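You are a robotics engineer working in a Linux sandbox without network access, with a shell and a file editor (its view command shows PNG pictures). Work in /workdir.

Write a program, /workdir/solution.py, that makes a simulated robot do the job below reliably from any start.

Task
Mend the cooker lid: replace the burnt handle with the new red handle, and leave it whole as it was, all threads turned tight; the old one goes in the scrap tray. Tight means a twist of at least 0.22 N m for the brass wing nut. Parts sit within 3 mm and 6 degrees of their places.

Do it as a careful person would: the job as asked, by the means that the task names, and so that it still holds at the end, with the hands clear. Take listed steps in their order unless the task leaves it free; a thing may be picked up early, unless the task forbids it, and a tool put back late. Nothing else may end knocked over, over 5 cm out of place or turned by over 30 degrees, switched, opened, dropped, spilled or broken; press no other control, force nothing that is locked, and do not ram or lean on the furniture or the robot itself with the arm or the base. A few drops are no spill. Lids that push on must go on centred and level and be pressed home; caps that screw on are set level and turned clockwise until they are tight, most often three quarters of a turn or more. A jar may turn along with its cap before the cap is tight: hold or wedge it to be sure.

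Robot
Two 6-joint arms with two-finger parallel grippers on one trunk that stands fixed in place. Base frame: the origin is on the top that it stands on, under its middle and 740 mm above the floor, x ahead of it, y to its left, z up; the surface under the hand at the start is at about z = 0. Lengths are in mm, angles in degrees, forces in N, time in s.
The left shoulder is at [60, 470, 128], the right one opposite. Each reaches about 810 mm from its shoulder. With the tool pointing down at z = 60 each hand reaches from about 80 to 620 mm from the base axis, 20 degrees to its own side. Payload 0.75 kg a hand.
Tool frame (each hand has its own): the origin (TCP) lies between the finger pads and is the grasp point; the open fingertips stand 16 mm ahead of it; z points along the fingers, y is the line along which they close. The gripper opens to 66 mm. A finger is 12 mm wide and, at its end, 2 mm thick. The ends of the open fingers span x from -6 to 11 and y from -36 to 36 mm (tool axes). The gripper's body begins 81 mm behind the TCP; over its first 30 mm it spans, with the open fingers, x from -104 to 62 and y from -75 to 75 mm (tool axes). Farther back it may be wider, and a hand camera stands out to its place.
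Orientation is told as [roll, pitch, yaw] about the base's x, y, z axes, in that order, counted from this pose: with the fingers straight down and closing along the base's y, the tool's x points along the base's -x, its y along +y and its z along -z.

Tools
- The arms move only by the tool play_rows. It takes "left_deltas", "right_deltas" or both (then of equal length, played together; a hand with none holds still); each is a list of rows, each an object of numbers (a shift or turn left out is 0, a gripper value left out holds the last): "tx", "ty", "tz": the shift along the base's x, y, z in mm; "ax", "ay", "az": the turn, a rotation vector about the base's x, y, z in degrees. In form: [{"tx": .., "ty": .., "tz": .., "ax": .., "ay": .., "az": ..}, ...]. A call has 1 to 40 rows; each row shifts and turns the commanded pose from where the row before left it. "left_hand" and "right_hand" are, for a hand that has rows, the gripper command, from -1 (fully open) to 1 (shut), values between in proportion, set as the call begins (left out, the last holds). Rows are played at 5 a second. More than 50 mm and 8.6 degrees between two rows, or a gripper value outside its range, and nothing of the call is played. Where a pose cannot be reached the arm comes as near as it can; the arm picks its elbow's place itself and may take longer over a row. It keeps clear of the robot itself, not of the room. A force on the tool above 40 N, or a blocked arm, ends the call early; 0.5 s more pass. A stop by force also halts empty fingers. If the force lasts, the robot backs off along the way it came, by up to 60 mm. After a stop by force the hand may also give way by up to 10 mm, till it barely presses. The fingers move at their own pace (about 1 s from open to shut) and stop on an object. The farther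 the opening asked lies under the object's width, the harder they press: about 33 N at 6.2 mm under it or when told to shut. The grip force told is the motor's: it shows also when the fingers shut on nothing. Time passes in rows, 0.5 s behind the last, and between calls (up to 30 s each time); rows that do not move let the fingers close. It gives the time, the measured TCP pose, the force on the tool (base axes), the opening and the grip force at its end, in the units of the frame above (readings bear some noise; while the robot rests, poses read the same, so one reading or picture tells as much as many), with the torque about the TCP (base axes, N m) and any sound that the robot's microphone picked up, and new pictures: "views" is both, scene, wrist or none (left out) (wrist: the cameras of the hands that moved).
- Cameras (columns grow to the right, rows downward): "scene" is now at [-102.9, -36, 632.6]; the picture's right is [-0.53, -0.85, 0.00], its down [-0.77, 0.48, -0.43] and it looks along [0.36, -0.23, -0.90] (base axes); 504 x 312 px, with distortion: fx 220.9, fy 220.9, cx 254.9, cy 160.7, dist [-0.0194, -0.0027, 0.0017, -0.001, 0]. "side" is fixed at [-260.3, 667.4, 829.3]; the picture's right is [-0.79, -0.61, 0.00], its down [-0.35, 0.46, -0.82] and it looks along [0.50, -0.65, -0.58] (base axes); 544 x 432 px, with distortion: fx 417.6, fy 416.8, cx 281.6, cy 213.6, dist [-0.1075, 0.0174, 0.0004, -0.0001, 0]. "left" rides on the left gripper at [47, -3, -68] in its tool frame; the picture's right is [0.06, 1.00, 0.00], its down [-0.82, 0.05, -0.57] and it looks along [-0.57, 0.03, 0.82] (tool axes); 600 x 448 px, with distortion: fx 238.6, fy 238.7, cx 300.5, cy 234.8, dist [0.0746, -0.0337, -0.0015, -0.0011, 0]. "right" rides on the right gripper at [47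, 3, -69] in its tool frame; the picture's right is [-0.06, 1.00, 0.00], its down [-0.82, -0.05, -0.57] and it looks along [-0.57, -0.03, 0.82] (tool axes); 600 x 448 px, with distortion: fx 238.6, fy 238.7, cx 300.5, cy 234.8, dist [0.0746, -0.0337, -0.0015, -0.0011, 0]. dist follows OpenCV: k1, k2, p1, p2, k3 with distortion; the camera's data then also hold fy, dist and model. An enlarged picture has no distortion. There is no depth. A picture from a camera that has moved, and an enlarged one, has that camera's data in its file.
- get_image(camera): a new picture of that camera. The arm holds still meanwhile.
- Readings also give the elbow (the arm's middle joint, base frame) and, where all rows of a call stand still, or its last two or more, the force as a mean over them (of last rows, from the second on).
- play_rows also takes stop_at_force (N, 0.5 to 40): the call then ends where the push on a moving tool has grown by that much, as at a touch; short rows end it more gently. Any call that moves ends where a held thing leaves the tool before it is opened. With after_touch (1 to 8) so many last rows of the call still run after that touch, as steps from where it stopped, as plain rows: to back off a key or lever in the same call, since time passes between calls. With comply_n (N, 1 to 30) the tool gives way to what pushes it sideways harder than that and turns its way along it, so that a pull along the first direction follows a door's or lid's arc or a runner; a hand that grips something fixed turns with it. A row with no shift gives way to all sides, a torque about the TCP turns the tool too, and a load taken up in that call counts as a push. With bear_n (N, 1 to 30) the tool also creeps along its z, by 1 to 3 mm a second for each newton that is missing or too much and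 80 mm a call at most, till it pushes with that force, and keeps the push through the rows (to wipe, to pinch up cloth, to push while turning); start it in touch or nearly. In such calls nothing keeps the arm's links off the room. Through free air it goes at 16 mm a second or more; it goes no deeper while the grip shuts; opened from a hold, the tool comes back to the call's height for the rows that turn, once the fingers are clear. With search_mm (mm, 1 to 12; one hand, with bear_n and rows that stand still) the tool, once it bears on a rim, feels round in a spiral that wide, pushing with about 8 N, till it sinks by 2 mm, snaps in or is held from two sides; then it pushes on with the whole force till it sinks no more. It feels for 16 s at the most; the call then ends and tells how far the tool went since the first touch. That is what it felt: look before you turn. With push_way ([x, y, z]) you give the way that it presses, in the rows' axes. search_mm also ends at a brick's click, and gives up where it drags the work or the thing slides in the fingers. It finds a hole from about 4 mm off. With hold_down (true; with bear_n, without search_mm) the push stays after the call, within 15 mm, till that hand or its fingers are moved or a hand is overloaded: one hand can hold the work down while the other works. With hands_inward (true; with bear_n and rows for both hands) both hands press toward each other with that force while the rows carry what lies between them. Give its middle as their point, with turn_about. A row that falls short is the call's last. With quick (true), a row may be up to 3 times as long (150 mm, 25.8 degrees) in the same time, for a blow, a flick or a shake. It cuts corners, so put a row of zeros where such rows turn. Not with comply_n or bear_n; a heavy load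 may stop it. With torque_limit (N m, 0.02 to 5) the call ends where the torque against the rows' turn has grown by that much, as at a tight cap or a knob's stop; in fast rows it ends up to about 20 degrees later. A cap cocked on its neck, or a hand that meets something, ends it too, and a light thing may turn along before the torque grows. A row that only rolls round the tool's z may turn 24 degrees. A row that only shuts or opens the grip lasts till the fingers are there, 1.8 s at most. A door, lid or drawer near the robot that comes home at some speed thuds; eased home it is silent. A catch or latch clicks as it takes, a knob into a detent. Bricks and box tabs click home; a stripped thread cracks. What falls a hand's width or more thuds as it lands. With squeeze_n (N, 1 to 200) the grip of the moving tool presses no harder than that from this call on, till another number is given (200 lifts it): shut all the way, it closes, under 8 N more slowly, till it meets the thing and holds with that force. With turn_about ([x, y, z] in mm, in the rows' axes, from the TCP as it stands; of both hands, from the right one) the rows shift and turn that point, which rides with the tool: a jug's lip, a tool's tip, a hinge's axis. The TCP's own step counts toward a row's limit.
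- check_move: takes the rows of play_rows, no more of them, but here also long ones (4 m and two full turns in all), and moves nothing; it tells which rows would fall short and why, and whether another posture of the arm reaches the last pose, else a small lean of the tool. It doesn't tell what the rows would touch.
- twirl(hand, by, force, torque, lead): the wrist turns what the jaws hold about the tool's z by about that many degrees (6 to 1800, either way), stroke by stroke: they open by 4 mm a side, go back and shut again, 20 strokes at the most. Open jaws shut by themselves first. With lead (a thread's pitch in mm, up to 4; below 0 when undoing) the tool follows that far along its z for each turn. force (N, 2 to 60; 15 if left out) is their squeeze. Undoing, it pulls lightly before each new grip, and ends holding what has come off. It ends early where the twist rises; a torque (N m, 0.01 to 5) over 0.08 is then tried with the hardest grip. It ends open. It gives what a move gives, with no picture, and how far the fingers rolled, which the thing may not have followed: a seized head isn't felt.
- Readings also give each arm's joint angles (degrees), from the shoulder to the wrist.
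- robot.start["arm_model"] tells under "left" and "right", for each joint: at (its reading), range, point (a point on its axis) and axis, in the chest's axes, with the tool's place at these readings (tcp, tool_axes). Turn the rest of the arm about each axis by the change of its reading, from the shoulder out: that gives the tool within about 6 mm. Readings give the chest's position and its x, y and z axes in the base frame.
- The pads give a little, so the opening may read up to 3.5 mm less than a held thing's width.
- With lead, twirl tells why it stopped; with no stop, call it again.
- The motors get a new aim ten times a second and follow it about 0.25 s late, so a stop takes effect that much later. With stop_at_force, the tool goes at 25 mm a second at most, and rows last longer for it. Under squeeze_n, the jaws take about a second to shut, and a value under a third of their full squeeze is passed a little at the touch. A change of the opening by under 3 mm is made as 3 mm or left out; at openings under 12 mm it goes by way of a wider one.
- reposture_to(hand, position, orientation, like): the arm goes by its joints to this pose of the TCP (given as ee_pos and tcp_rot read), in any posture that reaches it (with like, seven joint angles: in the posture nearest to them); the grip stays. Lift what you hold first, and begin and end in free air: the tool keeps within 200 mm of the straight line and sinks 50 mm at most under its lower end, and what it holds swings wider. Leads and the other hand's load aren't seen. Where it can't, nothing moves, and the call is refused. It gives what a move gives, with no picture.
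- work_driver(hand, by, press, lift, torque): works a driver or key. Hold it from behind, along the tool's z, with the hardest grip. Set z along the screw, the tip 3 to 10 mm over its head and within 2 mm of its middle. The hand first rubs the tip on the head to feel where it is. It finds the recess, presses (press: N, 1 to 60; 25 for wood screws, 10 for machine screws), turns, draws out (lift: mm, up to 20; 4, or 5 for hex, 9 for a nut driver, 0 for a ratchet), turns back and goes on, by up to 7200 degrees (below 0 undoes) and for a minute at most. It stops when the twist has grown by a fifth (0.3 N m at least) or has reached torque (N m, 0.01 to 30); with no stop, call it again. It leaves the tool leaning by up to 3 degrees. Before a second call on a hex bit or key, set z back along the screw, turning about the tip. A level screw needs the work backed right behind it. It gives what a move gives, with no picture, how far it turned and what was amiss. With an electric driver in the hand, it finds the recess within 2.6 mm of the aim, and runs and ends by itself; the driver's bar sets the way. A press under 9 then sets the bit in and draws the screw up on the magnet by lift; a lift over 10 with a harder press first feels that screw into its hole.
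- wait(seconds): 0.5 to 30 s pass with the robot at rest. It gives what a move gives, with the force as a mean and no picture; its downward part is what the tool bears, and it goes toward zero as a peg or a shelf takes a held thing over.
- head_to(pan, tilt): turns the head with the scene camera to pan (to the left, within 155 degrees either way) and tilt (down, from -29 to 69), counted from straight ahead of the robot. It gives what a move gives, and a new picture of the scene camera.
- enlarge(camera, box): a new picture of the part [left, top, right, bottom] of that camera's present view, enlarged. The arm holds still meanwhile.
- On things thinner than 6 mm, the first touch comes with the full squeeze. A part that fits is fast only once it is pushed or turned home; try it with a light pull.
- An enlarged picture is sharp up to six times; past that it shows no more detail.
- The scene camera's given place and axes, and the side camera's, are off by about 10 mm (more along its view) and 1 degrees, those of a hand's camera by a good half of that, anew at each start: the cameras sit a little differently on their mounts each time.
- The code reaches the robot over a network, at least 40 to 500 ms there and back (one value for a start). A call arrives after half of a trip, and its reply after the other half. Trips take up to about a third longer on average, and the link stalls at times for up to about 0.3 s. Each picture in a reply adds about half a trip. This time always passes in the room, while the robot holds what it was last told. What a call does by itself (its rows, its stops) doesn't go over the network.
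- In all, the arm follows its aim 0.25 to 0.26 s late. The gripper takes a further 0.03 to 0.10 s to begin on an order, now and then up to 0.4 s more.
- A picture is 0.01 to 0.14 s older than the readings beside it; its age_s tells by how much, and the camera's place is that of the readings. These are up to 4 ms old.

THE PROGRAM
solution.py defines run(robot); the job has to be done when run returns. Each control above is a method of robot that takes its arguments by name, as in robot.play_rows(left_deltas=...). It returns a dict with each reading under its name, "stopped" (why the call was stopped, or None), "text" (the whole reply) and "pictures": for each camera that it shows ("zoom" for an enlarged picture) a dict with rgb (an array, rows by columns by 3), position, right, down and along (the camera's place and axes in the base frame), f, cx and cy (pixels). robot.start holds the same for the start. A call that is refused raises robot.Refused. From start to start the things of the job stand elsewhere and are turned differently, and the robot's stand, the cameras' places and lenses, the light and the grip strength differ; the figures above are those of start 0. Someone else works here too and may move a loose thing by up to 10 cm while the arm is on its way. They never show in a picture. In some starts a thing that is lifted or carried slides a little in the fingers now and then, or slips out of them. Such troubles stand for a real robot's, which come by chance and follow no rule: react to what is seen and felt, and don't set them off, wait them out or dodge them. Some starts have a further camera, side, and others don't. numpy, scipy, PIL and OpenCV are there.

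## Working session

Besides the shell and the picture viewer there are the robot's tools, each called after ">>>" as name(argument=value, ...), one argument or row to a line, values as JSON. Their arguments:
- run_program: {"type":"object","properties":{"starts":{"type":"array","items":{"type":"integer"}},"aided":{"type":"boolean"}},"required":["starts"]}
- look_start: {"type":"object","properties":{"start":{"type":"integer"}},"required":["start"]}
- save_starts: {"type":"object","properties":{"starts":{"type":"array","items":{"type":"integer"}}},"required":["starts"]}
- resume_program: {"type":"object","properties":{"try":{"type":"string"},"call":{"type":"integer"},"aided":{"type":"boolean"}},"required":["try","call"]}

Start 0 reads:
time: 0.0
left_ee_pos: [395.2, 470.4, 204.3]
left_tcp_rot: [0.1, 0.6, -0.2]
left_wrist_force: [0.2, 0.2, 0.3]
left_torque: [-0.01, -0.02, 0.01]
left_gripper_width: 66.0
left_grasp_force: 0.0
left_joint angles: [0.0, -3.9, 0.0, 99.2, -0.1, 85.4, -0.2]
left_elbow: [99.0, 470.1, 431.0]
right_ee_pos: [285.8, -397.4, 351.4]
right_tcp_rot: [-0.2, 0.3, 0.0]
right_wrist_force: [-0.6, 0.6, 0.8]
right_torque: [-0.01, -0.03, 0.02]
right_gripper_width: 66.0
right_grasp_force: 0.0
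right_joint angles: [17.9, -18.2, 0.0, 84.7, -0.1, 113.9, 17.9]
right_elbow: [25.0, -480.9, 431.9]
chest position: [0.0, -0.1, 128.0]
chest axes: [[1.0, 0.0004, 0.0], [-0.0004, 1.0, 0.0], [0.0, 0.0, 1.0]]
head pan, tilt: [-32.2, 64.8]
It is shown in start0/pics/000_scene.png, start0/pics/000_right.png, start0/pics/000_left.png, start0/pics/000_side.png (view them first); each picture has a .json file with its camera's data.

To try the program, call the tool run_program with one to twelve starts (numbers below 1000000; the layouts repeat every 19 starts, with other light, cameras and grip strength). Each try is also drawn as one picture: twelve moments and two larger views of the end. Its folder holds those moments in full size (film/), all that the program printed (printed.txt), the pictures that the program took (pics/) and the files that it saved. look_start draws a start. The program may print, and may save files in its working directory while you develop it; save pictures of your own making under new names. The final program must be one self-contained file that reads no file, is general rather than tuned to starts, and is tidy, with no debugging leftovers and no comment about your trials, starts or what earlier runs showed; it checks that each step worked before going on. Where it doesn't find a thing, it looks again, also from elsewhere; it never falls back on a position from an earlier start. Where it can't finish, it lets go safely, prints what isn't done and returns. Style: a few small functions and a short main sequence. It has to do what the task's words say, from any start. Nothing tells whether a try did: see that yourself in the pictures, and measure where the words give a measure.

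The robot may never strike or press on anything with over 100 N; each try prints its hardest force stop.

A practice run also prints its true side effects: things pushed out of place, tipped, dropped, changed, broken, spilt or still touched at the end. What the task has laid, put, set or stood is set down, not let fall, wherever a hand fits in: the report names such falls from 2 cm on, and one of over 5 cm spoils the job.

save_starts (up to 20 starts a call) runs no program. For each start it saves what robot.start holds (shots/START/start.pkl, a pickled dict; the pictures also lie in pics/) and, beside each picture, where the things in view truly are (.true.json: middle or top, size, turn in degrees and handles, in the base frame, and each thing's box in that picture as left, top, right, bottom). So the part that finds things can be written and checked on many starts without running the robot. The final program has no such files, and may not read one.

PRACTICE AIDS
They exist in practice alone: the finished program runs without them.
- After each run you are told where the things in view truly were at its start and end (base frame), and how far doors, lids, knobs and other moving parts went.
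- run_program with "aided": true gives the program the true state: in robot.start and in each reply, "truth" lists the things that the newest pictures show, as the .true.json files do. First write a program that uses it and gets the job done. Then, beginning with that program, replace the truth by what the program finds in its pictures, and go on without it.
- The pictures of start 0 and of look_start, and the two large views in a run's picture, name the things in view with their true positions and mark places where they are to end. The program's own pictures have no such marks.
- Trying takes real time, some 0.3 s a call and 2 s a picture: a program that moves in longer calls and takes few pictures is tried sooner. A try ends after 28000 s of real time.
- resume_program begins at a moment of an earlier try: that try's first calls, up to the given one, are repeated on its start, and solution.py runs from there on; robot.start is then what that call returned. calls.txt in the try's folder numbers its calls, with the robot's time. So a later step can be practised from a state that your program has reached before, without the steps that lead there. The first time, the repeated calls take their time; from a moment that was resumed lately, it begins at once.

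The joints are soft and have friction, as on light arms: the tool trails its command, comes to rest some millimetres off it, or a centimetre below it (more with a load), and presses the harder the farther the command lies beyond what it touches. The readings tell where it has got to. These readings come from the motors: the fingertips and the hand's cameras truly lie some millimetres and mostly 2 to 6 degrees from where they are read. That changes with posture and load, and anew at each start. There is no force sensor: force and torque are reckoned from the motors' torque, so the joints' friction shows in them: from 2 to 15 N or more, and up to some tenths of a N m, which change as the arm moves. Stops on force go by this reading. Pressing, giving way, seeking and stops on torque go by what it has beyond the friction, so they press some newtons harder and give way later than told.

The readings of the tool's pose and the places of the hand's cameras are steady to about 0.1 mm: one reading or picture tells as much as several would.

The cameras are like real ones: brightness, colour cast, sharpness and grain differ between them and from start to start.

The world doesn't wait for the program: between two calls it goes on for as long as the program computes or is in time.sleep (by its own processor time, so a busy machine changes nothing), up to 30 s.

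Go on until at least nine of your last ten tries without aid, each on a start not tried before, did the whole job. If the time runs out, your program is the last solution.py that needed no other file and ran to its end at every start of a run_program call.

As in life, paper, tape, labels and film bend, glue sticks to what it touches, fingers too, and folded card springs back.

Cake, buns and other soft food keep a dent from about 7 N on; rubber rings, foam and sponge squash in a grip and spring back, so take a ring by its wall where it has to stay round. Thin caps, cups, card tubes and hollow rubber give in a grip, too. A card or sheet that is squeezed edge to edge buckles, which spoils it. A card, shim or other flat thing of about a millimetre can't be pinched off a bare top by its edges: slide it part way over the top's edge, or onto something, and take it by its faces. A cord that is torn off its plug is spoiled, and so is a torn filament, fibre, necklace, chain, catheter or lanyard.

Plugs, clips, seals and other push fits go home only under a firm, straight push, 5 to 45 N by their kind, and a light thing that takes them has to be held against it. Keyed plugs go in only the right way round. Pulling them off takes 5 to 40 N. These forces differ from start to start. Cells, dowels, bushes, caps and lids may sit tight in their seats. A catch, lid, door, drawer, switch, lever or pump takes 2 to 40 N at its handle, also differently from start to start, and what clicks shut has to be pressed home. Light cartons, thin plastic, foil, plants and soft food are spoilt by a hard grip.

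```bash
cd /workdir; ls -laR . | head -50; cat start0/pics/*.json; nproc; free -g
```

```text
.:
total 16
drwxr-xr-x  4 agent agent 4096 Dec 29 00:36 .
drwxr-xr-x 22 root  root  4096 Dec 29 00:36 ..
drwxr-xr-x  2 agent agent 4096 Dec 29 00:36 pics
drwxr-xr-x  3 agent agent 4096 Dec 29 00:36 start0

./pics:
total 8
drwxr-xr-x 2 agent agent 4096 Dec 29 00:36 .
drwxr-xr-x 4 agent agent 4096 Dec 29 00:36 ..

./start0:
total 12
drwxr-xr-x 3 agent agent 4096 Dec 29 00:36 .
drwxr-xr-x 4 agent agent 4096 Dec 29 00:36 ..
drwxr-xr-x 2 agent agent 4096 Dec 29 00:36 pics

./start0/pics:
total 1240
drwxr-xr-x 2 agent agent   4096 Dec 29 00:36 .
drwxr-xr-x 3 agent agent   4096 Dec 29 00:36 ..
-rw-r--r-- 1 agent agent    273 Jan  1  1970 000_left.json
-rw-r--r-- 1 agent agent 342977 Jan  1  1970 000_left.png
-rw-r--r-- 1 agent agent    275 Jan  1  1970 000_right.json
-rw-r--r-- 1 agent agent 300304 Jan  1  1970 000_right.png
-rw-r--r-- 1 agent agent    275 Jan  1  1970 000_scene.json
-rw-r--r-- 1 agent agent 233628 Jan  1  1970 000_scene.png
-rw-r--r-- 1 agent agent    275 Jan  1  1970 000_side.json
-rw-r--r-- 1 agent agent 358506 Jan  1  1970 000_side.png
{"position": [349.2, 468.6, 273.6], "right": [-0.0556, 0.9985, 0.002], "down": [0.823, 0.0447, 0.5662], "along": [0.5652, 0.0331, -0.8243], "f": 238.6, "cx": 300.5, "cy": 234.8, "fy": 238.7, "dist": [0.0746, -0.0337, -0.0015, -0.0011, 0], "model": "radial", "age_s": 0.029}{"position": [238.8, -394.6, 419.3], "right": [0.0615, 0.9981, -0.0037], "down": [0.82, -0.0485, 0.5703], "along": [0.569, -0.0382, -0.8214], "f": 238.6, "cx": 300.5, "cy": 234.8, "fy": 238.7, "dist": [0.0746, -0.0337, -0.0015, -0.0011, 0], "model": "radial", "age_s": 0.026}{"position": [-102.9, -36.0, 632.6], "right": [-0.533, -0.8461, 0.0], "down": [-0.7654, 0.4822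, -0.4262], "along": [0.3606, -0.2272, -0.9046], "f": 220.9, "cx": 254.9, "cy": 160.7, "fy": 220.9, "dist": [-0.0194, -0.0027, 0.0017, -0.001, 0], "model": "radial", "age_s": 0.051}{"position": [-260.3, 667.4, 829.3], "right": [-0.7945, -0.6072, 0.0], "down": [-0.3504, 0.4585, -0.8167], "along": [0.4959, -0.6489, -0.577], "f": 417.6, "cx": 281.6, "cy": 213.6, "fy": 416.8, "dist": [-0.1075, 0.0174, 0.0004, -0.0001, 0], "model": "radial", "age_s": 0.097}2
               total        used        free      shared  buff/cache   available
Mem:               3           0           3           0           0           3
Swap:              0           0           0
```

View /workdir/start0/pics/000_scene.png

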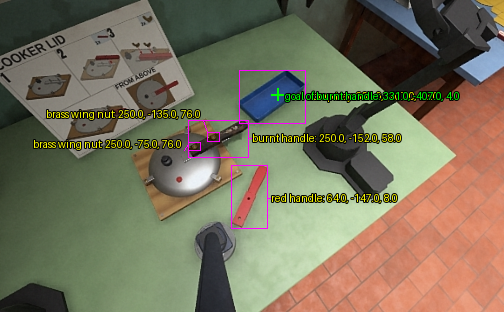

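View /workdir/start0/pics/000_right.png

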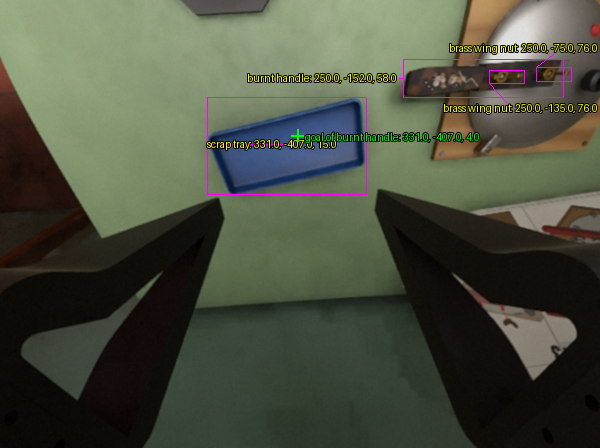

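View /workdir/start0/pics/000_left.png

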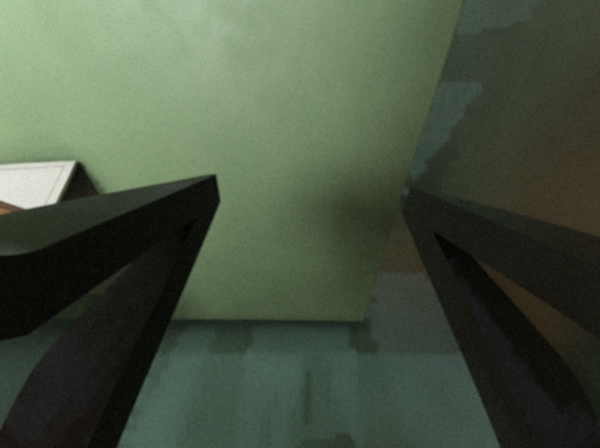

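View /workdir/start0/pics/000_side.png

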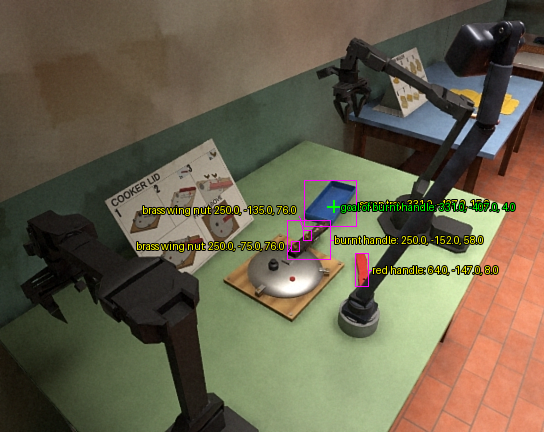

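>>> save_starts(
  starts=[0,1,2,3,4,5,6,7,8,9,10,11,12,13,14,15,16,17,18],
)

```text
shots/0: start.pkl, pics/000_scene.true.json, pics/000_right.true.json, pics/000_left.true.json, pics/000_side.true.json
shots/1: start.pkl, pics/000_scene.true.json, pics/000_right.true.json, pics/000_left.true.json, pics/000_side.true.json
shots/2: start.pkl, pics/000_scene.true.json, pics/000_right.true.json, pics/000_left.true.json, pics/000_side.true.json
shots/3: start.pkl, pics/000_scene.true.json, pics/000_right.true.json, pics/000_left.true.json, pics/000_side.true.json
shots/4: start.pkl, pics/000_scene.true.json, pics/000_right.true.json, pics/000_left.true.json, pics/000_side.true.json
shots/5: start.pkl, pics/000_scene.true.json, pics/000_right.true.json, pics/000_left.true.json, pics/000_side.true.json
shots/6: start.pkl, pics/000_scene.true.json, pics/000_right.true.json, pics/000_left.true.json, pics/000_side.true.json
shots/7: start.pkl, pics/000_scene.true.json, pics/000_right.true.json, pics/000_left.true.json, pics/000_side.true.json
shots/8: start.pkl, pics/000_scene.true.json, pics/000_right.true.json, pics/000_left.true.json, pics/000_side.true.json
shots/9: start.pkl, pics/000_scene.true.json, pics/000_right.true.json, pics/000_left.true.json, pics/000_side.true.json
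shots/10: start.pkl, pics/000_scene.true.json, pics/000_right.true.json, pics/000_left.true.json, pics/000_side.true.json
shots/11: start.pkl, pics/000_scene.true.json, pics/000_right.true.json, pics/000_left.true.json, pics/000_side.true.json
shots/12: start.pkl, pics/000_scene.true.json, pics/000_right.true.json, pics/000_left.true.json, pics/000_side.true.json
shots/13: start.pkl, pics/000_scene.true.json, pics/000_right.true.json, pics/000_left.true.json, pics/000_side.true.json
shots/14: start.pkl, pics/000_scene.true.json, pics/000_right.true.json, pics/000_left.true.json, pics/000_side.true.json
shots/15: start.pkl, pics/000_scene.true.json, pics/000_right.true.json, pics/000_left.true.json, pics/000_side.true.json
shots/16: start.pkl, pics/000_scene.true.json, pics/000_right.true.json, pics/000_left.true.json, pics/000_side.true.json
shots/17: start.pkl, pics/000_scene.true.json, pics/000_right.true.json, pics/000_left.true.json, pics/000_side.true.json
shots/18: start.pkl, pics/000_scene.true.json, pics/000_right.true.json, pics/000_left.true.json, pics/000_side.true.json
```

```bash
cd /workdir; ls -R shots/0; cat shots/0/pics/*.true.json; python3 -c "
import pickle,numpy as np
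d=pickle.load(open('shots/0/start.pkl','rb'))
for k,v in d.items():
    if k=='pictures':
        for c,p in v.items():
            print(c,{a:(b if a!='rgb' else b.shape) for a,b in p.items()})
    else: print(k,':',v)
"; python3 --version; python3 -c "import cv2,scipy,numpy;print(cv2.__version__,scipy.__version__,numpy.__version__)"; pip list 2>/dev/null
```

```text
shots/0:
pics
start.pkl

shots/0/pics:
000_left.json
000_left.png
000_left.true.json
000_right.json
000_right.png
000_right.true.json
000_scene.json
000_scene.png
000_scene.true.json
000_side.json
000_side.png
000_side.true.json
{"time_s": 0.0, "things": [{"name": "red handle", "centre": [64.0, -147.0, 8.0], "size": [190.0, 32.0, 16.0], "yaw": -57.0, "tilt": 0, "foot_top_z": [0.0, 16.0]}, {"name": "brass wing nut", "centre": [250.0, -75.0, 76.0], "size": [36.0, 14.0, 20.0], "yaw": -90.0, "tilt": 0, "foot_top_z": [66.0, 86.0]}, {"name": "brass wing nut", "centre": [250.0, -135.0, 76.0], "size": [36.0, 14.0, 20.0], "yaw": -90.0, "tilt": 0, "foot_top_z": [66.0, 86.0]}, {"name": "burnt handle", "centre": [250.0, -152.0, 58.0], "size": [190.0, 32.0, 16.0], "yaw": -90.0, "tilt": 0, "foot_top_z": [50.0, 66.0]}, {"name": "scrap", "top": [331.0, -407.0, 4.0], "size": [234.0, 94.0], "yaw": -81.0}, {"name": "scrap tray", "centre": [331.0, -407.0, 15.0], "size": [240.0, 100.0, 30.0], "yaw": -81.0, "tilt": 0, "foot_top_z": [0.0, 30.0]}]}{"time_s": 0.0, "things": [{"name": "red handle", "centre": [64.0, -147.0, 8.0], "size": [190.0, 32.0, 16.0], "yaw": -57.0, "tilt": 0, "foot_top_z": [0.0, 16.0]}, {"name": "brass wing nut", "centre": [250.0, -75.0, 76.0], "size": [36.0, 14.0, 20.0], "yaw": -90.0, "tilt": 0, "foot_top_z": [66.0, 86.0], "box": [536, 67, 571, 81]}, {"name": "brass wing nut", "centre": [250.0, -135.0, 76.0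], "size": [36.0, 14.0, 20.0], "yaw": -90.0, "tilt": 0, "foot_top_z": [66.0, 86.0], "box": [489, 70, 524, 83]}, {"name": "burnt handle", "centre": [250.0, -152.0, 58.0], "size": [190.0, 32.0, 16.0], "yaw": -90.0, "tilt": 0, "foot_top_z": [50.0, 66.0], "box": [403, 59, 563, 97]}, {"name": "scrap", "top": [331.0, -407.0, 4.0], "size": [234.0, 94.0], "yaw": -81.0}, {"name": "scrap tray", "centre": [331.0, -407.0, 15.0], "size": [240.0, 100.0, 30.0], "yaw": -81.0, "tilt": 0, "foot_top_z": [0.0, 30.0], "box": [207, 97, 366, 194]}]}{"time_s": 0.0, "things": [{"name": "red handle", "centre": [64.0, -147.0, 8.0], "size": [190.0, 32.0, 16.0], "yaw": -57.0, "tilt": 0, "foot_top_z": [0.0, 16.0], "box": [231, 165, 267, 228]}, {"name": "brass wing nut", "centre": [250.0, -75.0, 76.0], "size": [36.0, 14.0, 20.0], "yaw": -90.0, "tilt": 0, "foot_top_z": [66.0, 86.0], "box": [188, 142, 200, 150]}, {"name": "brass wing nut", "centre": [250.0, -135.0, 76.0], "size": [36.0, 14.0, 20.0], "yaw": -90.0, "tilt": 0, "foot_top_z": [66.0, 86.0], "box": [207, 132, 219, 141]}, {"name": "burnt handle", "centre": [250.0, -152.0, 58.0], "size": [190.0, 32.0, 16.0], "yaw": -90.0, "tilt": 0, "foot_top_z": [50.0, 66.0], "box": [188, 120, 248, 157]}, {"name": "scrap", "top": [331.0, -407.0, 4.0], "size": [234.0, 94.0], "yaw": -81.0}, {"name": "scrap tray", "centre": [331.0, -407.0, 15.0], "size": [240.0, 100.0, 30.0], "yaw": -81.0, "tilt": 0, "foot_top_z": [0.0, 30.0], "box": [239, 70, 305, 123]}]}{"time_s": 0.0, "things": [{"name": "red handle", "centre": [64.0, -147.0, 8.0], "size": [190.0, 32.0, 16.0], "yaw": -57.0, "tilt": 0, "foot_top_z": [0.0, 16.0], "box": [355, 253, 368, 286]}, {"name": "brass wing nut", "centre": [250.0, -75.0, 76.0], "size": [36.0, 14.0, 20.0], "yaw": -90.0, "tilt": 0, "foot_top_z":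 [66.0, 86.0], "box": [291, 241, 299, 251]}, {"name": "brass wing nut", "centre": [250.0, -135.0, 76.0], "size": [36.0, 14.0, 20.0], "yaw": -90.0, "tilt": 0, "foot_top_z": [66.0, 86.0], "box": [303, 230, 311, 240]}, {"name": "burnt handle", "centre": [250.0, -152.0, 58.0], "size": [190.0, 32.0, 16.0], "yaw": -90.0, "tilt": 0, "foot_top_z": [50.0, 66.0], "box": [287, 220, 330, 259]}, {"name": "scrap", "top": [331.0, -407.0, 4.0], "size": [234.0, 94.0], "yaw": -81.0}, {"name": "scrap tray", "centre": [331.0, -407.0, 15.0], "size": [240.0, 100.0, 30.0], "yaw": -81.0, "tilt": 0, "foot_top_z": [0.0, 30.0], "box": [304, 180, 356, 226]}]}stopped : None
text : time: 0.0
left_ee_pos: [395.2, 470.4, 204.3]
left_tcp_rot: [0.1, 0.6, -0.2]
left_wrist_force: [0.2, 0.2, 0.3]
left_torque: [-0.01, -0.02, 0.01]
left_gripper_width: 66.0
left_grasp_force: 0.0
left_joint angles: [0.0, -3.9, 0.0, 99.2, -0.1, 85.4, -0.2]
left_elbow: [99.0, 470.1, 431.0]
right_ee_pos: [285.8, -397.4, 351.4]
right_tcp_rot: [-0.2, 0.3, 0.0]
right_wrist_force: [-0.6, 0.6, 0.8]
right_torque: [-0.01, -0.03, 0.02]
right_gripper_width: 66.0
right_grasp_force: 0.0
right_joint angles: [17.9, -18.2, 0.0, 84.7, -0.1, 113.9, 17.9]
right_elbow: [25.0, -480.9, 431.9]
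chest position: [0.0, -0.1, 128.0]
chest axes: [[1.0, 0.0004, 0.0], [-0.0004, 1.0, 0.0], [0.0, 0.0, 1.0]]
head pan, tilt: [-32.2, 64.8]
time : 0.0
left_ee_pos : [395.2, 470.4, 204.3]
left_tcp_rot : [0.1, 0.6, -0.2]
left_wrist_force : [0.2, 0.2, 0.3]
left_torque : [-0.01, -0.02, 0.01]
left_gripper_width : 66.0
left_grasp_force : 0.0
left_joint angles : [0.0, -3.9, 0.0, 99.2, -0.1, 85.4, -0.2]
left_elbow : [99.0, 470.1, 431.0]
right_ee_pos : [285.8, -397.4, 351.4]
right_tcp_rot : [-0.2, 0.3, 0.0]
right_wrist_force : [-0.6, 0.6, 0.8]
right_torque : [-0.01, -0.03, 0.02]
right_gripper_width : 66.0
right_grasp_force : 0.0
right_joint angles : [17.9, -18.2, 0.0, 84.7, -0.1, 113.9, 17.9]
right_elbow : [25.0, -480.9, 431.9]
chest position : [0.0, -0.1, 128.0]
chest axes : [[1.0, 0.0004, 0.0], [-0.0004, 1.0, 0.0], [0.0, 0.0, 1.0]]
head pan, tilt : [-32.2, 64.8]
scene {'position': array([-102.9,  -36. ,  632.6]), 'right': array([-0.533 , -0.8461,  0.    ]), 'down': array([-0.7654,  0.4822, -0.4262]), 'along': array([ 0.3606, -0.2272, -0.9046]), 'f': 220.9, 'cx': 254.9, 'cy': 160.7, 'fy': 220.9, 'dist': array([-0.0194, -0.0027,  0.0017, -0.001 ,  0.    ]), 'model': 'radial', 'age_s': 0.051, 'rgb': (312, 504, 3)}
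right {'position': array([ 238.8, -394.6,  419.3]), 'right': array([ 0.0615,  0.9981, -0.0037]), 'down': array([ 0.82  , -0.0485,  0.5703]), 'along': array([ 0.569 , -0.0382, -0.8214]), 'f': 238.6, 'cx': 300.5, 'cy': 234.8, 'fy': 238.7, 'dist': array([ 0.0746, -0.0337, -0.0015, -0.0011,  0.    ]), 'model': 'radial', 'age_s': 0.026, 'rgb': (448, 600, 3)}
left {'position': array([349.2, 468.6, 273.6]), 'right': array([-0.0556,  0.9985,  0.002 ]), 'down': array([0.823 , 0.0447, 0.5662]), 'along': array([ 0.5652,  0.0331, -0.8243]), 'f': 238.6, 'cx': 300.5, 'cy': 234.8, 'fy': 238.7, 'dist': array([ 0.0746, -0.0337, -0.0015, -0.0011,  0.    ]), 'model': 'radial', 'age_s': 0.029, 'rgb': (448, 600, 3)}
side {'position': array([-260.3,  667.4,  829.3]), 'right': array([-0.7945, -0.6072,  0.    ]), 'down': array([-0.3504,  0.4585, -0.8167]), 'along': array([ 0.4959, -0.6489, -0.577 ]), 'f': 417.6, 'cx': 281.6, 'cy': 213.6, 'fy': 416.8, 'dist': array([-1.075e-01,  1.740e-02,  4.000e-04, -1.000e-04,  0.000e+00]), 'model': 'radial', 'age_s': 0.097, 'rgb': (432, 544, 3)}
arm_model : {'left': {'at': [0.01, -3.95, 0.01, 99.16, -0.09, 85.43, -0.24], 'range': [[-175.0, 175.0], [-104.0, 70.0], [0.0, 0.0], [2.0, 178.0], [-175.0, 175.0], [-105.0, 126.0], [-175.0, 175.0]], 'point': [[60.0, 470.0, -48.0], [60.0, 470.0, 0.0], [60.0, 470.0, 0.0], [98.8, 470.0, 303.4], [297.9, 470.0, 285.3], [397.5, 470.0, 276.2], [396.3, 470.1, 171.4]], 'axis': [[0.0, 0.0, -1.0], [0.0001, 1.0, 0.0], [0.0, 0.0, 0.0], [0.0001, 1.0, 0.0], [-0.9959, 0.0001, 0.0908], [0.0003, 1.0, 0.0016], [0.0112, -0.0016, 0.9999]], 'slides': [False, False, False, False, False, False, False], 'tcp': [395.3, 470.3, 76.5], 'tool_axes': [[-0.9999, 0.0037, 0.0105], [0.0037, 1.0, 0.0016], [-0.0104, 0.0016, -0.9999]]}, 'right': {'at': [17.89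, -18.16, 0.0, 84.66, -0.09, 113.91, 17.87], 'range': [[-175.0, 175.0], [-104.0, 70.0], [0.0, 0.0], [2.0, 178.0], [-175.0, 175.0], [-105.0, 126.0], [-175.0, 175.0]], 'point': [[60.0, -470.0, -48.0], [60.0, -470.0, 0.0], [60.0, -470.0, 0.0], [24.9, -481.3, 303.7], [199.4, -425.0, 383.4], [286.7, -396.8, 423.3], [286.0, -397.2, 318.5]], 'axis': [[0.0, 0.0, 1.0], [-0.3072, 0.9516, 0.0], [0.0, 0.0, 0.0], [-0.3072, 0.9516, 0.0], [0.8727, 0.2817, 0.3988], [-0.3066, 0.9518, -0.0014], [-0.0063, -0.0035, -1.0]], 'slides': [False, False, False, False, False, False, False], 'tcp': [285.5, -397.5, 223.5], 'tool_axes': [[-1.0, 0.001, 0.0055], [0.001, 1.0, -0.0035], [-0.0055, -0.0035, -1.0]]}}
Python 3.13.15
4.12.0 1.16.1 2.3.5
```

```bash
cd /workdir; cat > summ.py <<'E'
import pickle,json,glob,numpy as np,cv2
ims=[]
for s in range(19):
    d=pickle.load(open(f'shots/{s}/start.pkl','rb'))
    t=json.load(open(f'shots/{s}/pics/000_scene.true.json'))
    print(s,list(d['pictures']),d['left_ee_pos'],d['right_ee_pos'],d['head pan, tilt'],d['pictures']['scene']['position'],d['chest position'], d['pictures']['scene']['f'],d['pictures']['right']['f'])
    for th in t['things']:
        print('    ',th['name'],th.get('centre',th.get('top')),th['size'],th['yaw'])
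    ims.append(cv2.resize(d['pictures']['scene']['rgb'],(504,312)))
ims.append(ims[0]*0)
for k in range(2):
    sub=ims[k*10:k*10+10]+[ims[0]*0]*2
    M=np.vstack([np.hstack(sub[i*3:i*3+3]) for i in range(4)])
    cv2.imwrite(f'pics/mont{k}.png',M[:,:,::-1])
E
python3 summ.py
```

```text
0 ['scene', 'right', 'left', 'side'] [395.2, 470.4, 204.3] [285.8, -397.4, 351.4] [-32.2, 64.8] [-102.9  -36.   632.6] [0.0, -0.1, 128.0] 220.9 238.6
     red handle [64.0, -147.0, 8.0] [190.0, 32.0, 16.0] -57.0
     brass wing nut [250.0, -75.0, 76.0] [36.0, 14.0, 20.0] -90.0
     brass wing nut [250.0, -135.0, 76.0] [36.0, 14.0, 20.0] -90.0
     burnt handle [250.0, -152.0, 58.0] [190.0, 32.0, 16.0] -90.0
     scrap [331.0, -407.0, 4.0] [234.0, 94.0] -81.0
     scrap tray [331.0, -407.0, 15.0] [240.0, 100.0, 30.0] -81.0
1 ['scene', 'right', 'left', 'side'] [395.9, 470.5, 204.5] [270.7, -356.2, 346.1] [-38.2, 55.6] [-97.  -49.4 644.4] [-0.1, 0.0, 128.1] 207.0 238.6
     red handle [135.0, -194.0, 8.0] [190.0, 32.0, 16.0] -180.0
     brass wing nut [350.0, -75.0, 76.0] [36.0, 14.0, 20.0] -90.0
     brass wing nut [350.0, -135.0, 76.0] [36.0, 14.0, 20.0] -90.0
     burnt handle [350.0, -152.0, 58.0] [190.0, 32.0, 16.0] -90.0
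     scrap [349.0, -359.0, 4.0] [234.0, 94.0] -16.0
     scrap tray [349.0, -359.0, 15.0] [240.0, 100.0, 30.0] -16.0
2 ['scene', 'right', 'left', 'side'] [329.1, 130.6, 243.6] [323.5, -145.1, 244.5] [-22.3, 60.0] [-91.3 -28.2 638.5] [-0.0, 0.1, 128.1] 232.2 238.6
     red handle [104.0, -109.0, 8.0] [190.0, 32.0, 16.0] 108.0
     brass wing nut [350.0, 75.0, 76.0] [36.0, 14.0, 20.0] -90.0
     brass wing nut [350.0, 15.0, 76.0] [36.0, 14.0, 20.0] -90.0
     burnt handle [350.0, -2.0, 58.0] [190.0, 32.0, 16.0] -90.0
     scrap [342.0, -209.0, 4.0] [234.0, 94.0] 120.0
     scrap tray [342.0, -209.0, 15.0] [240.0, 100.0, 30.0] 120.0
     leaflet [632.0, 60.0, 133.0] [420.0, 193.0, 265.0] -96.0
3 ['scene', 'right', 'left', 'side'] [289.9, 12.0, 242.8] [309.0, -281.7, 312.6] [-17.3, 64.0] [-94.5 -20.4 633.5] [0.1, 0.2, 128.0] 243.4 238.6
     red handle [74.0, -169.0, 8.0] [190.0, 32.0, 16.0] -38.0
     brass wing nut [250.0, 25.0, 76.0] [36.0, 14.0, 20.0] -90.0
     brass wing nut [250.0, -35.0, 76.0] [36.0, 14.0, 20.0] -90.0
     burnt handle [250.0, -52.0, 58.0] [190.0, 32.0, 16.0] -90.0
     scrap [340.0, -245.0, 4.0] [234.0, 94.0] 78.0
     scrap tray [340.0, -245.0, 15.0] [240.0, 100.0, 30.0] 78.0
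     leaflet [523.0, 151.0, 133.0] [420.0, 193.0, 265.0] -90.0
4 ['scene', 'right', 'left', 'side'] [324.9, 141.8, 244.1] [332.1, -124.2, 243.9] [-7.0, 67.1] [-96.5  -7.9 629.9] [0.0, -0.0, 128.0] 249.3 238.6
     red handle [46.0, -197.0, 8.0] [190.0, 32.0, 16.0] -133.0
     brass wing nut [300.0, 125.0, 76.0] [36.0, 14.0, 20.0] -90.0
     brass wing nut [300.0, 65.0, 76.0] [36.0, 14.0, 20.0] -90.0
     burnt handle [300.0, 48.0, 58.0] [190.0, 32.0, 16.0] -90.0
     scrap [345.0, -180.0, 4.0] [234.0, 94.0] -85.0
     scrap tray [345.0, -180.0, 15.0] [240.0, 100.0, 30.0] -85.0
     leaflet [546.0, 61.0, 133.0] [420.0, 193.0, 265.0] -91.0
5 ['scene', 'right', 'left', 'side'] [351.6, 46.9, 242.5] [398.8, -356.8, 266.0] [-21.3, 60.4] [-91.4 -26.7 637.9] [0.2, 0.1, 127.9] 236.4 238.6
     red handle [143.0, -200.0, 8.0] [190.0, 32.0, 16.0] -58.0
     brass wing nut [300.0, 25.0, 76.0] [36.0, 14.0, 20.0] -90.0
     brass wing nut [300.0, -35.0, 76.0] [36.0, 14.0, 20.0] -90.0
     burnt handle [300.0, -52.0, 58.0] [190.0, 32.0, 16.0] -90.0
     scrap [411.0, -313.0, 4.0] [234.0, 94.0] -112.0
     scrap tray [411.0, -313.0, 15.0] [240.0, 100.0, 30.0] -112.0
     leaflet [584.0, 225.0, 133.0] [420.0, 193.0, 265.0] -90.0
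6 ['scene', 'right', 'left', 'side'] [307.6, 283.8, 286.2] [350.4, -54.7, 242.5] [-12.5, 68.8] [-100.1  -13.3  628.1] [0.0, 0.0, 128.0] 264.3 238.6
     red handle [177.0, -31.0, 8.0] [190.0, 32.0, 16.0] -133.0
     brass wing nut [250.0, 175.0, 76.0] [36.0, 14.0, 20.0] -90.0
     brass wing nut [250.0, 115.0, 76.0] [36.0, 14.0, 20.0] -90.0
     burnt handle [250.0, 98.0, 58.0] [190.0, 32.0, 16.0] -90.0
     scrap [150.0, -213.0, 4.0] [234.0, 94.0] -161.0
     leaflet [504.0, 158.0, 133.0] [420.0, 193.0, 265.0] -84.0
     scrap tray [150.0, -213.0, 15.0] [240.0, 100.0, 30.0] -161.0
7 ['scene', 'right', 'left', 'side'] [300.2, 188.6, 280.3] [349.7, -59.3, 242.4] [-1.6, 68.6] [-98.4  -1.8 628.3] [0.1, -0.1, 128.0] 217.7 238.6
     red handle [148.0, -13.0, 8.0] [190.0, 32.0, 16.0] 55.0
     brass wing nut [350.0, 175.0, 76.0] [36.0, 14.0, 20.0] -90.0
     brass wing nut [350.0, 115.0, 76.0] [36.0, 14.0, 20.0] -90.0
     burnt handle [350.0, 98.0, 58.0] [190.0, 32.0, 16.0] -90.0
     scrap [479.0, -93.0, 4.0] [234.0, 94.0] -99.0
     scrap tray [479.0, -93.0, 15.0] [240.0, 100.0, 30.0] -99.0
     leaflet [621.0, 276.0, 133.0] [420.0, 193.0, 265.0] -100.0
8 ['scene', 'right', 'left', 'side'] [323.5, 144.7, 244.6] [330.0, -127.9, 244.4] [7.3, 67.4] [-97.    8.1 629.6] [-0.2, 0.0, 128.0] 215.1 238.6
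     red handle [144.0, -191.0, 8.0] [190.0, 32.0, 16.0] -1.0
     brass wing nut [300.0, 125.0, 76.0] [36.0, 14.0, 20.0] -90.0
     brass wing nut [300.0, 65.0, 76.0] [36.0, 14.0, 20.0] -90.0
     burnt handle [300.0, 48.0, 58.0] [190.0, 32.0, 16.0] -90.0
     scrap [448.0, -193.0, 4.0] [234.0, 94.0] -74.0
     scrap tray [448.0, -193.0, 15.0] [240.0, 100.0, 30.0] -74.0
     leaflet [618.0, 184.0, 133.0] [420.0, 193.0, 265.0] -86.0
9 ['scene', 'right', 'left', 'side'] [395.9, 470.0, 273.5] [333.7, -252.5, 279.1] [1.1, 68.8] [-98.6   1.1 628.1] [-0.0, 0.1, 128.0] 262.3 238.6
     red handle [100.0, -204.0, 8.0] [190.0, 32.0, 16.0] 132.0
     brass wing nut [250.0, 25.0, 76.0] [36.0, 14.0, 20.0] -90.0
     brass wing nut [250.0, -35.0, 76.0] [36.0, 14.0, 20.0] -90.0
     burnt handle [250.0, -52.0, 58.0] [190.0, 32.0, 16.0] -90.0
     scrap [356.0, -215.0, 4.0] [234.0, 94.0] -88.0
     scrap tray [356.0, -215.0, 15.0] [240.0, 100.0, 30.0] -88.0
     leaflet [558.0, 171.0, 133.0] [420.0, 193.0, 265.0] -97.0
10 ['scene', 'right', 'left', 'side'] [338.1, 106.3, 243.9] [348.4, -231.7, 244.9] [-8.0, 61.6] [-88.8 -10.  636.5] [-0.1, 0.1, 128.0] 222.2 238.6
     red handle [153.0, -161.0, 8.0] [190.0, 32.0, 16.0] 110.0
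     brass wing nut [300.0, 75.0, 76.0] [36.0, 14.0, 20.0] -90.0
     brass wing nut [300.0, 15.0, 76.0] [36.0, 14.0, 20.0] -90.0
     burnt handle [300.0, -2.0, 58.0] [190.0, 32.0, 16.0] -90.0
     scrap [359.0, -256.0, 4.0] [234.0, 94.0] -86.0
     scrap tray [359.0, -256.0, 15.0] [240.0, 100.0, 30.0] -86.0
     leaflet [538.0, 41.0, 133.0] [420.0, 193.0, 265.0] -90.0
11 ['scene', 'right', 'left', 'side'] [346.8, 233.9, 244.1] [348.1, -64.8, 242.5] [-1.9, 56.1] [-80.7  -2.7 643.7] [0.0, 0.1, 128.0] 241.7 238.6
     red handle [165.0, -136.0, 8.0] [190.0, 32.0, 16.0] 135.0
     brass wing nut [350.0, 175.0, 76.0] [36.0, 14.0, 20.0] -90.0
     brass wing nut [350.0, 115.0, 76.0] [36.0, 14.0, 20.0] -90.0
     burnt handle [350.0, 98.0, 58.0] [190.0, 32.0, 16.0] -90.0
     scrap [455.0, -165.0, 4.0] [234.0, 94.0] -63.0
     scrap tray [455.0, -165.0, 15.0] [240.0, 100.0, 30.0] -63.0
     leaflet [636.0, 262.0, 133.0] [420.0, 193.0, 265.0] -98.0
12 ['scene', 'right', 'left', 'side'] [396.5, 469.9, 273.6] [357.1, -361.3, 278.1] [-10.1, 59.7] [-86.5 -13.1 638.8] [0.0, -0.1, 128.0] 206.2 238.6
     red handle [105.0, -186.0, 8.0] [190.0, 32.0, 16.0] 125.0
     brass wing nut [350.0, -25.0, 76.0] [36.0, 14.0, 20.0] -90.0
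     brass wing nut [350.0, -85.0, 76.0] [36.0, 14.0, 20.0] -90.0
     burnt handle [350.0, -102.0, 58.0] [190.0, 32.0, 16.0] -90.0
     scrap [451.0, -318.0, 4.0] [234.0, 94.0] -85.0
     scrap tray [451.0, -318.0, 15.0] [240.0, 100.0, 30.0] -85.0
13 ['scene', 'right', 'left', 'side'] [287.1, 45.5, 279.9] [294.4, -196.6, 281.5] [-13.6, 51.6] [-77.5 -20.  650.1] [-0.0, 0.1, 128.1] 249.2 238.6
     red handle [205.0, -239.0, 8.0] [190.0, 32.0, 16.0] 5.0
     brass wing nut [300.0, 75.0, 76.0] [36.0, 14.0, 20.0] -90.0
     brass wing nut [300.0, 15.0, 76.0] [36.0, 14.0, 20.0] -90.0
     burnt handle [300.0, -2.0, 58.0] [190.0, 32.0, 16.0] -90.0
     scrap [439.0, -268.0, 4.0] [234.0, 94.0] -89.0
     scrap tray [439.0, -268.0, 15.0] [240.0, 100.0, 30.0] -89.0
     leaflet [555.0, 146.0, 133.0] [420.0, 193.0, 265.0] -86.0
14 ['scene', 'right', 'left', 'side'] [330.6, 127.7, 272.8] [312.7, -166.9, 244.1] [-29.7, 66.8] [-104.   -31.8  630.2] [-0.0, -0.0, 128.1] 255.2 238.6
     red handle [39.0, -148.0, 8.0] [190.0, 32.0, 16.0] -17.0
     brass wing nut [350.0, 75.0, 76.0] [36.0, 14.0, 20.0] -90.0
     brass wing nut [350.0, 15.0, 76.0] [36.0, 14.0, 20.0] -90.0
     burnt handle [350.0, -2.0, 58.0] [190.0, 32.0, 16.0] -90.0
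     scrap [356.0, -182.0, 4.0] [234.0, 94.0] 75.0
     scrap tray [356.0, -182.0, 15.0] [240.0, 100.0, 30.0] 75.0
     leaflet [588.0, 261.0, 133.0] [420.0, 193.0, 265.0] -85.0
15 ['scene', 'right', 'left', 'side'] [396.0, 469.9, 240.1] [373.8, -316.1, 245.1] [-10.5, 64.2] [-92.9 -12.5 633.2] [-0.0, -0.1, 127.9] 229.4 238.6
     red handle [109.0, -238.0, 8.0] [190.0, 32.0, 16.0] -101.0
     brass wing nut [350.0, -25.0, 76.0] [36.0, 14.0, 20.0] -90.0
     brass wing nut [350.0, -85.0, 76.0] [36.0, 14.0, 20.0] -90.0
     burnt handle [350.0, -102.0, 58.0] [190.0, 32.0, 16.0] -90.0
     scrap [335.0, -297.0, 4.0] [234.0, 94.0] 96.0
     scrap tray [335.0, -297.0, 15.0] [240.0, 100.0, 30.0] 96.0
     leaflet [636.0, 135.0, 133.0] [420.0, 193.0, 265.0] -87.0
16 ['scene', 'right', 'left', 'side'] [284.6, 56.8, 264.9] [351.6, -226.3, 244.9] [-9.4, 52.8] [-77.7 -13.6 648.5] [0.1, 0.1, 127.9] 221.9 238.6
     red handle [143.0, -164.0, 8.0] [190.0, 32.0, 16.0] 110.0
     brass wing nut [350.0, 25.0, 76.0] [36.0, 14.0, 20.0] -90.0
     brass wing nut [350.0, -35.0, 76.0] [36.0, 14.0, 20.0] -90.0
     burnt handle [350.0, -52.0, 58.0] [190.0, 32.0, 16.0] -90.0
     scrap [293.0, -283.0, 4.0] [234.0, 94.0] -84.0
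     scrap tray [293.0, -283.0, 15.0] [240.0, 100.0, 30.0] -84.0
     leaflet [624.0, 30.0, 133.0] [420.0, 193.0, 265.0] -96.0
17 ['scene', 'right', 'left', 'side'] [342.4, 91.6, 242.5] [364.0, -264.2, 244.7] [-25.4, 51.9] [-83.7 -36.3 649.7] [-0.0, 0.0, 127.9] 210.5 238.6
     red handle [229.0, -234.0, 8.0] [190.0, 32.0, 16.0] 54.0
     brass wing nut [300.0, 75.0, 76.0] [36.0, 14.0, 20.0] -90.0
     brass wing nut [300.0, 15.0, 76.0] [36.0, 14.0, 20.0] -90.0
     burnt handle [300.0, -2.0, 58.0] [190.0, 32.0, 16.0] -90.0
     scrap [449.0, -236.0, 4.0] [234.0, 94.0] -103.0
     scrap tray [449.0, -236.0, 15.0] [240.0, 100.0, 30.0] -103.0
     leaflet [556.0, 139.0, 133.0] [420.0, 193.0, 265.0] -94.0
18 ['scene', 'right', 'left', 'side'] [352.5, 225.5, 244.6] [348.4, -65.9, 242.0] [13.0, 58.8] [-86.2  16.9 640. ] [0.1, -0.1, 128.1] 209.7 238.6
     red handle [191.0, -185.0, 8.0] [190.0, 32.0, 16.0] -87.0
     brass wing nut [350.0, 175.0, 76.0] [36.0, 14.0, 20.0] -90.0
     brass wing nut [350.0, 115.0, 76.0] [36.0, 14.0, 20.0] -90.0
     burnt handle [350.0, 98.0, 58.0] [190.0, 32.0, 16.0] -90.0
     scrap [415.0, -77.0, 4.0] [234.0, 94.0] -55.0
     scrap tray [415.0, -77.0, 15.0] [240.0, 100.0, 30.0] -55.0
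     leaflet [642.0, 338.0, 133.0] [420.0, 193.0, 265.0] -84.0
```

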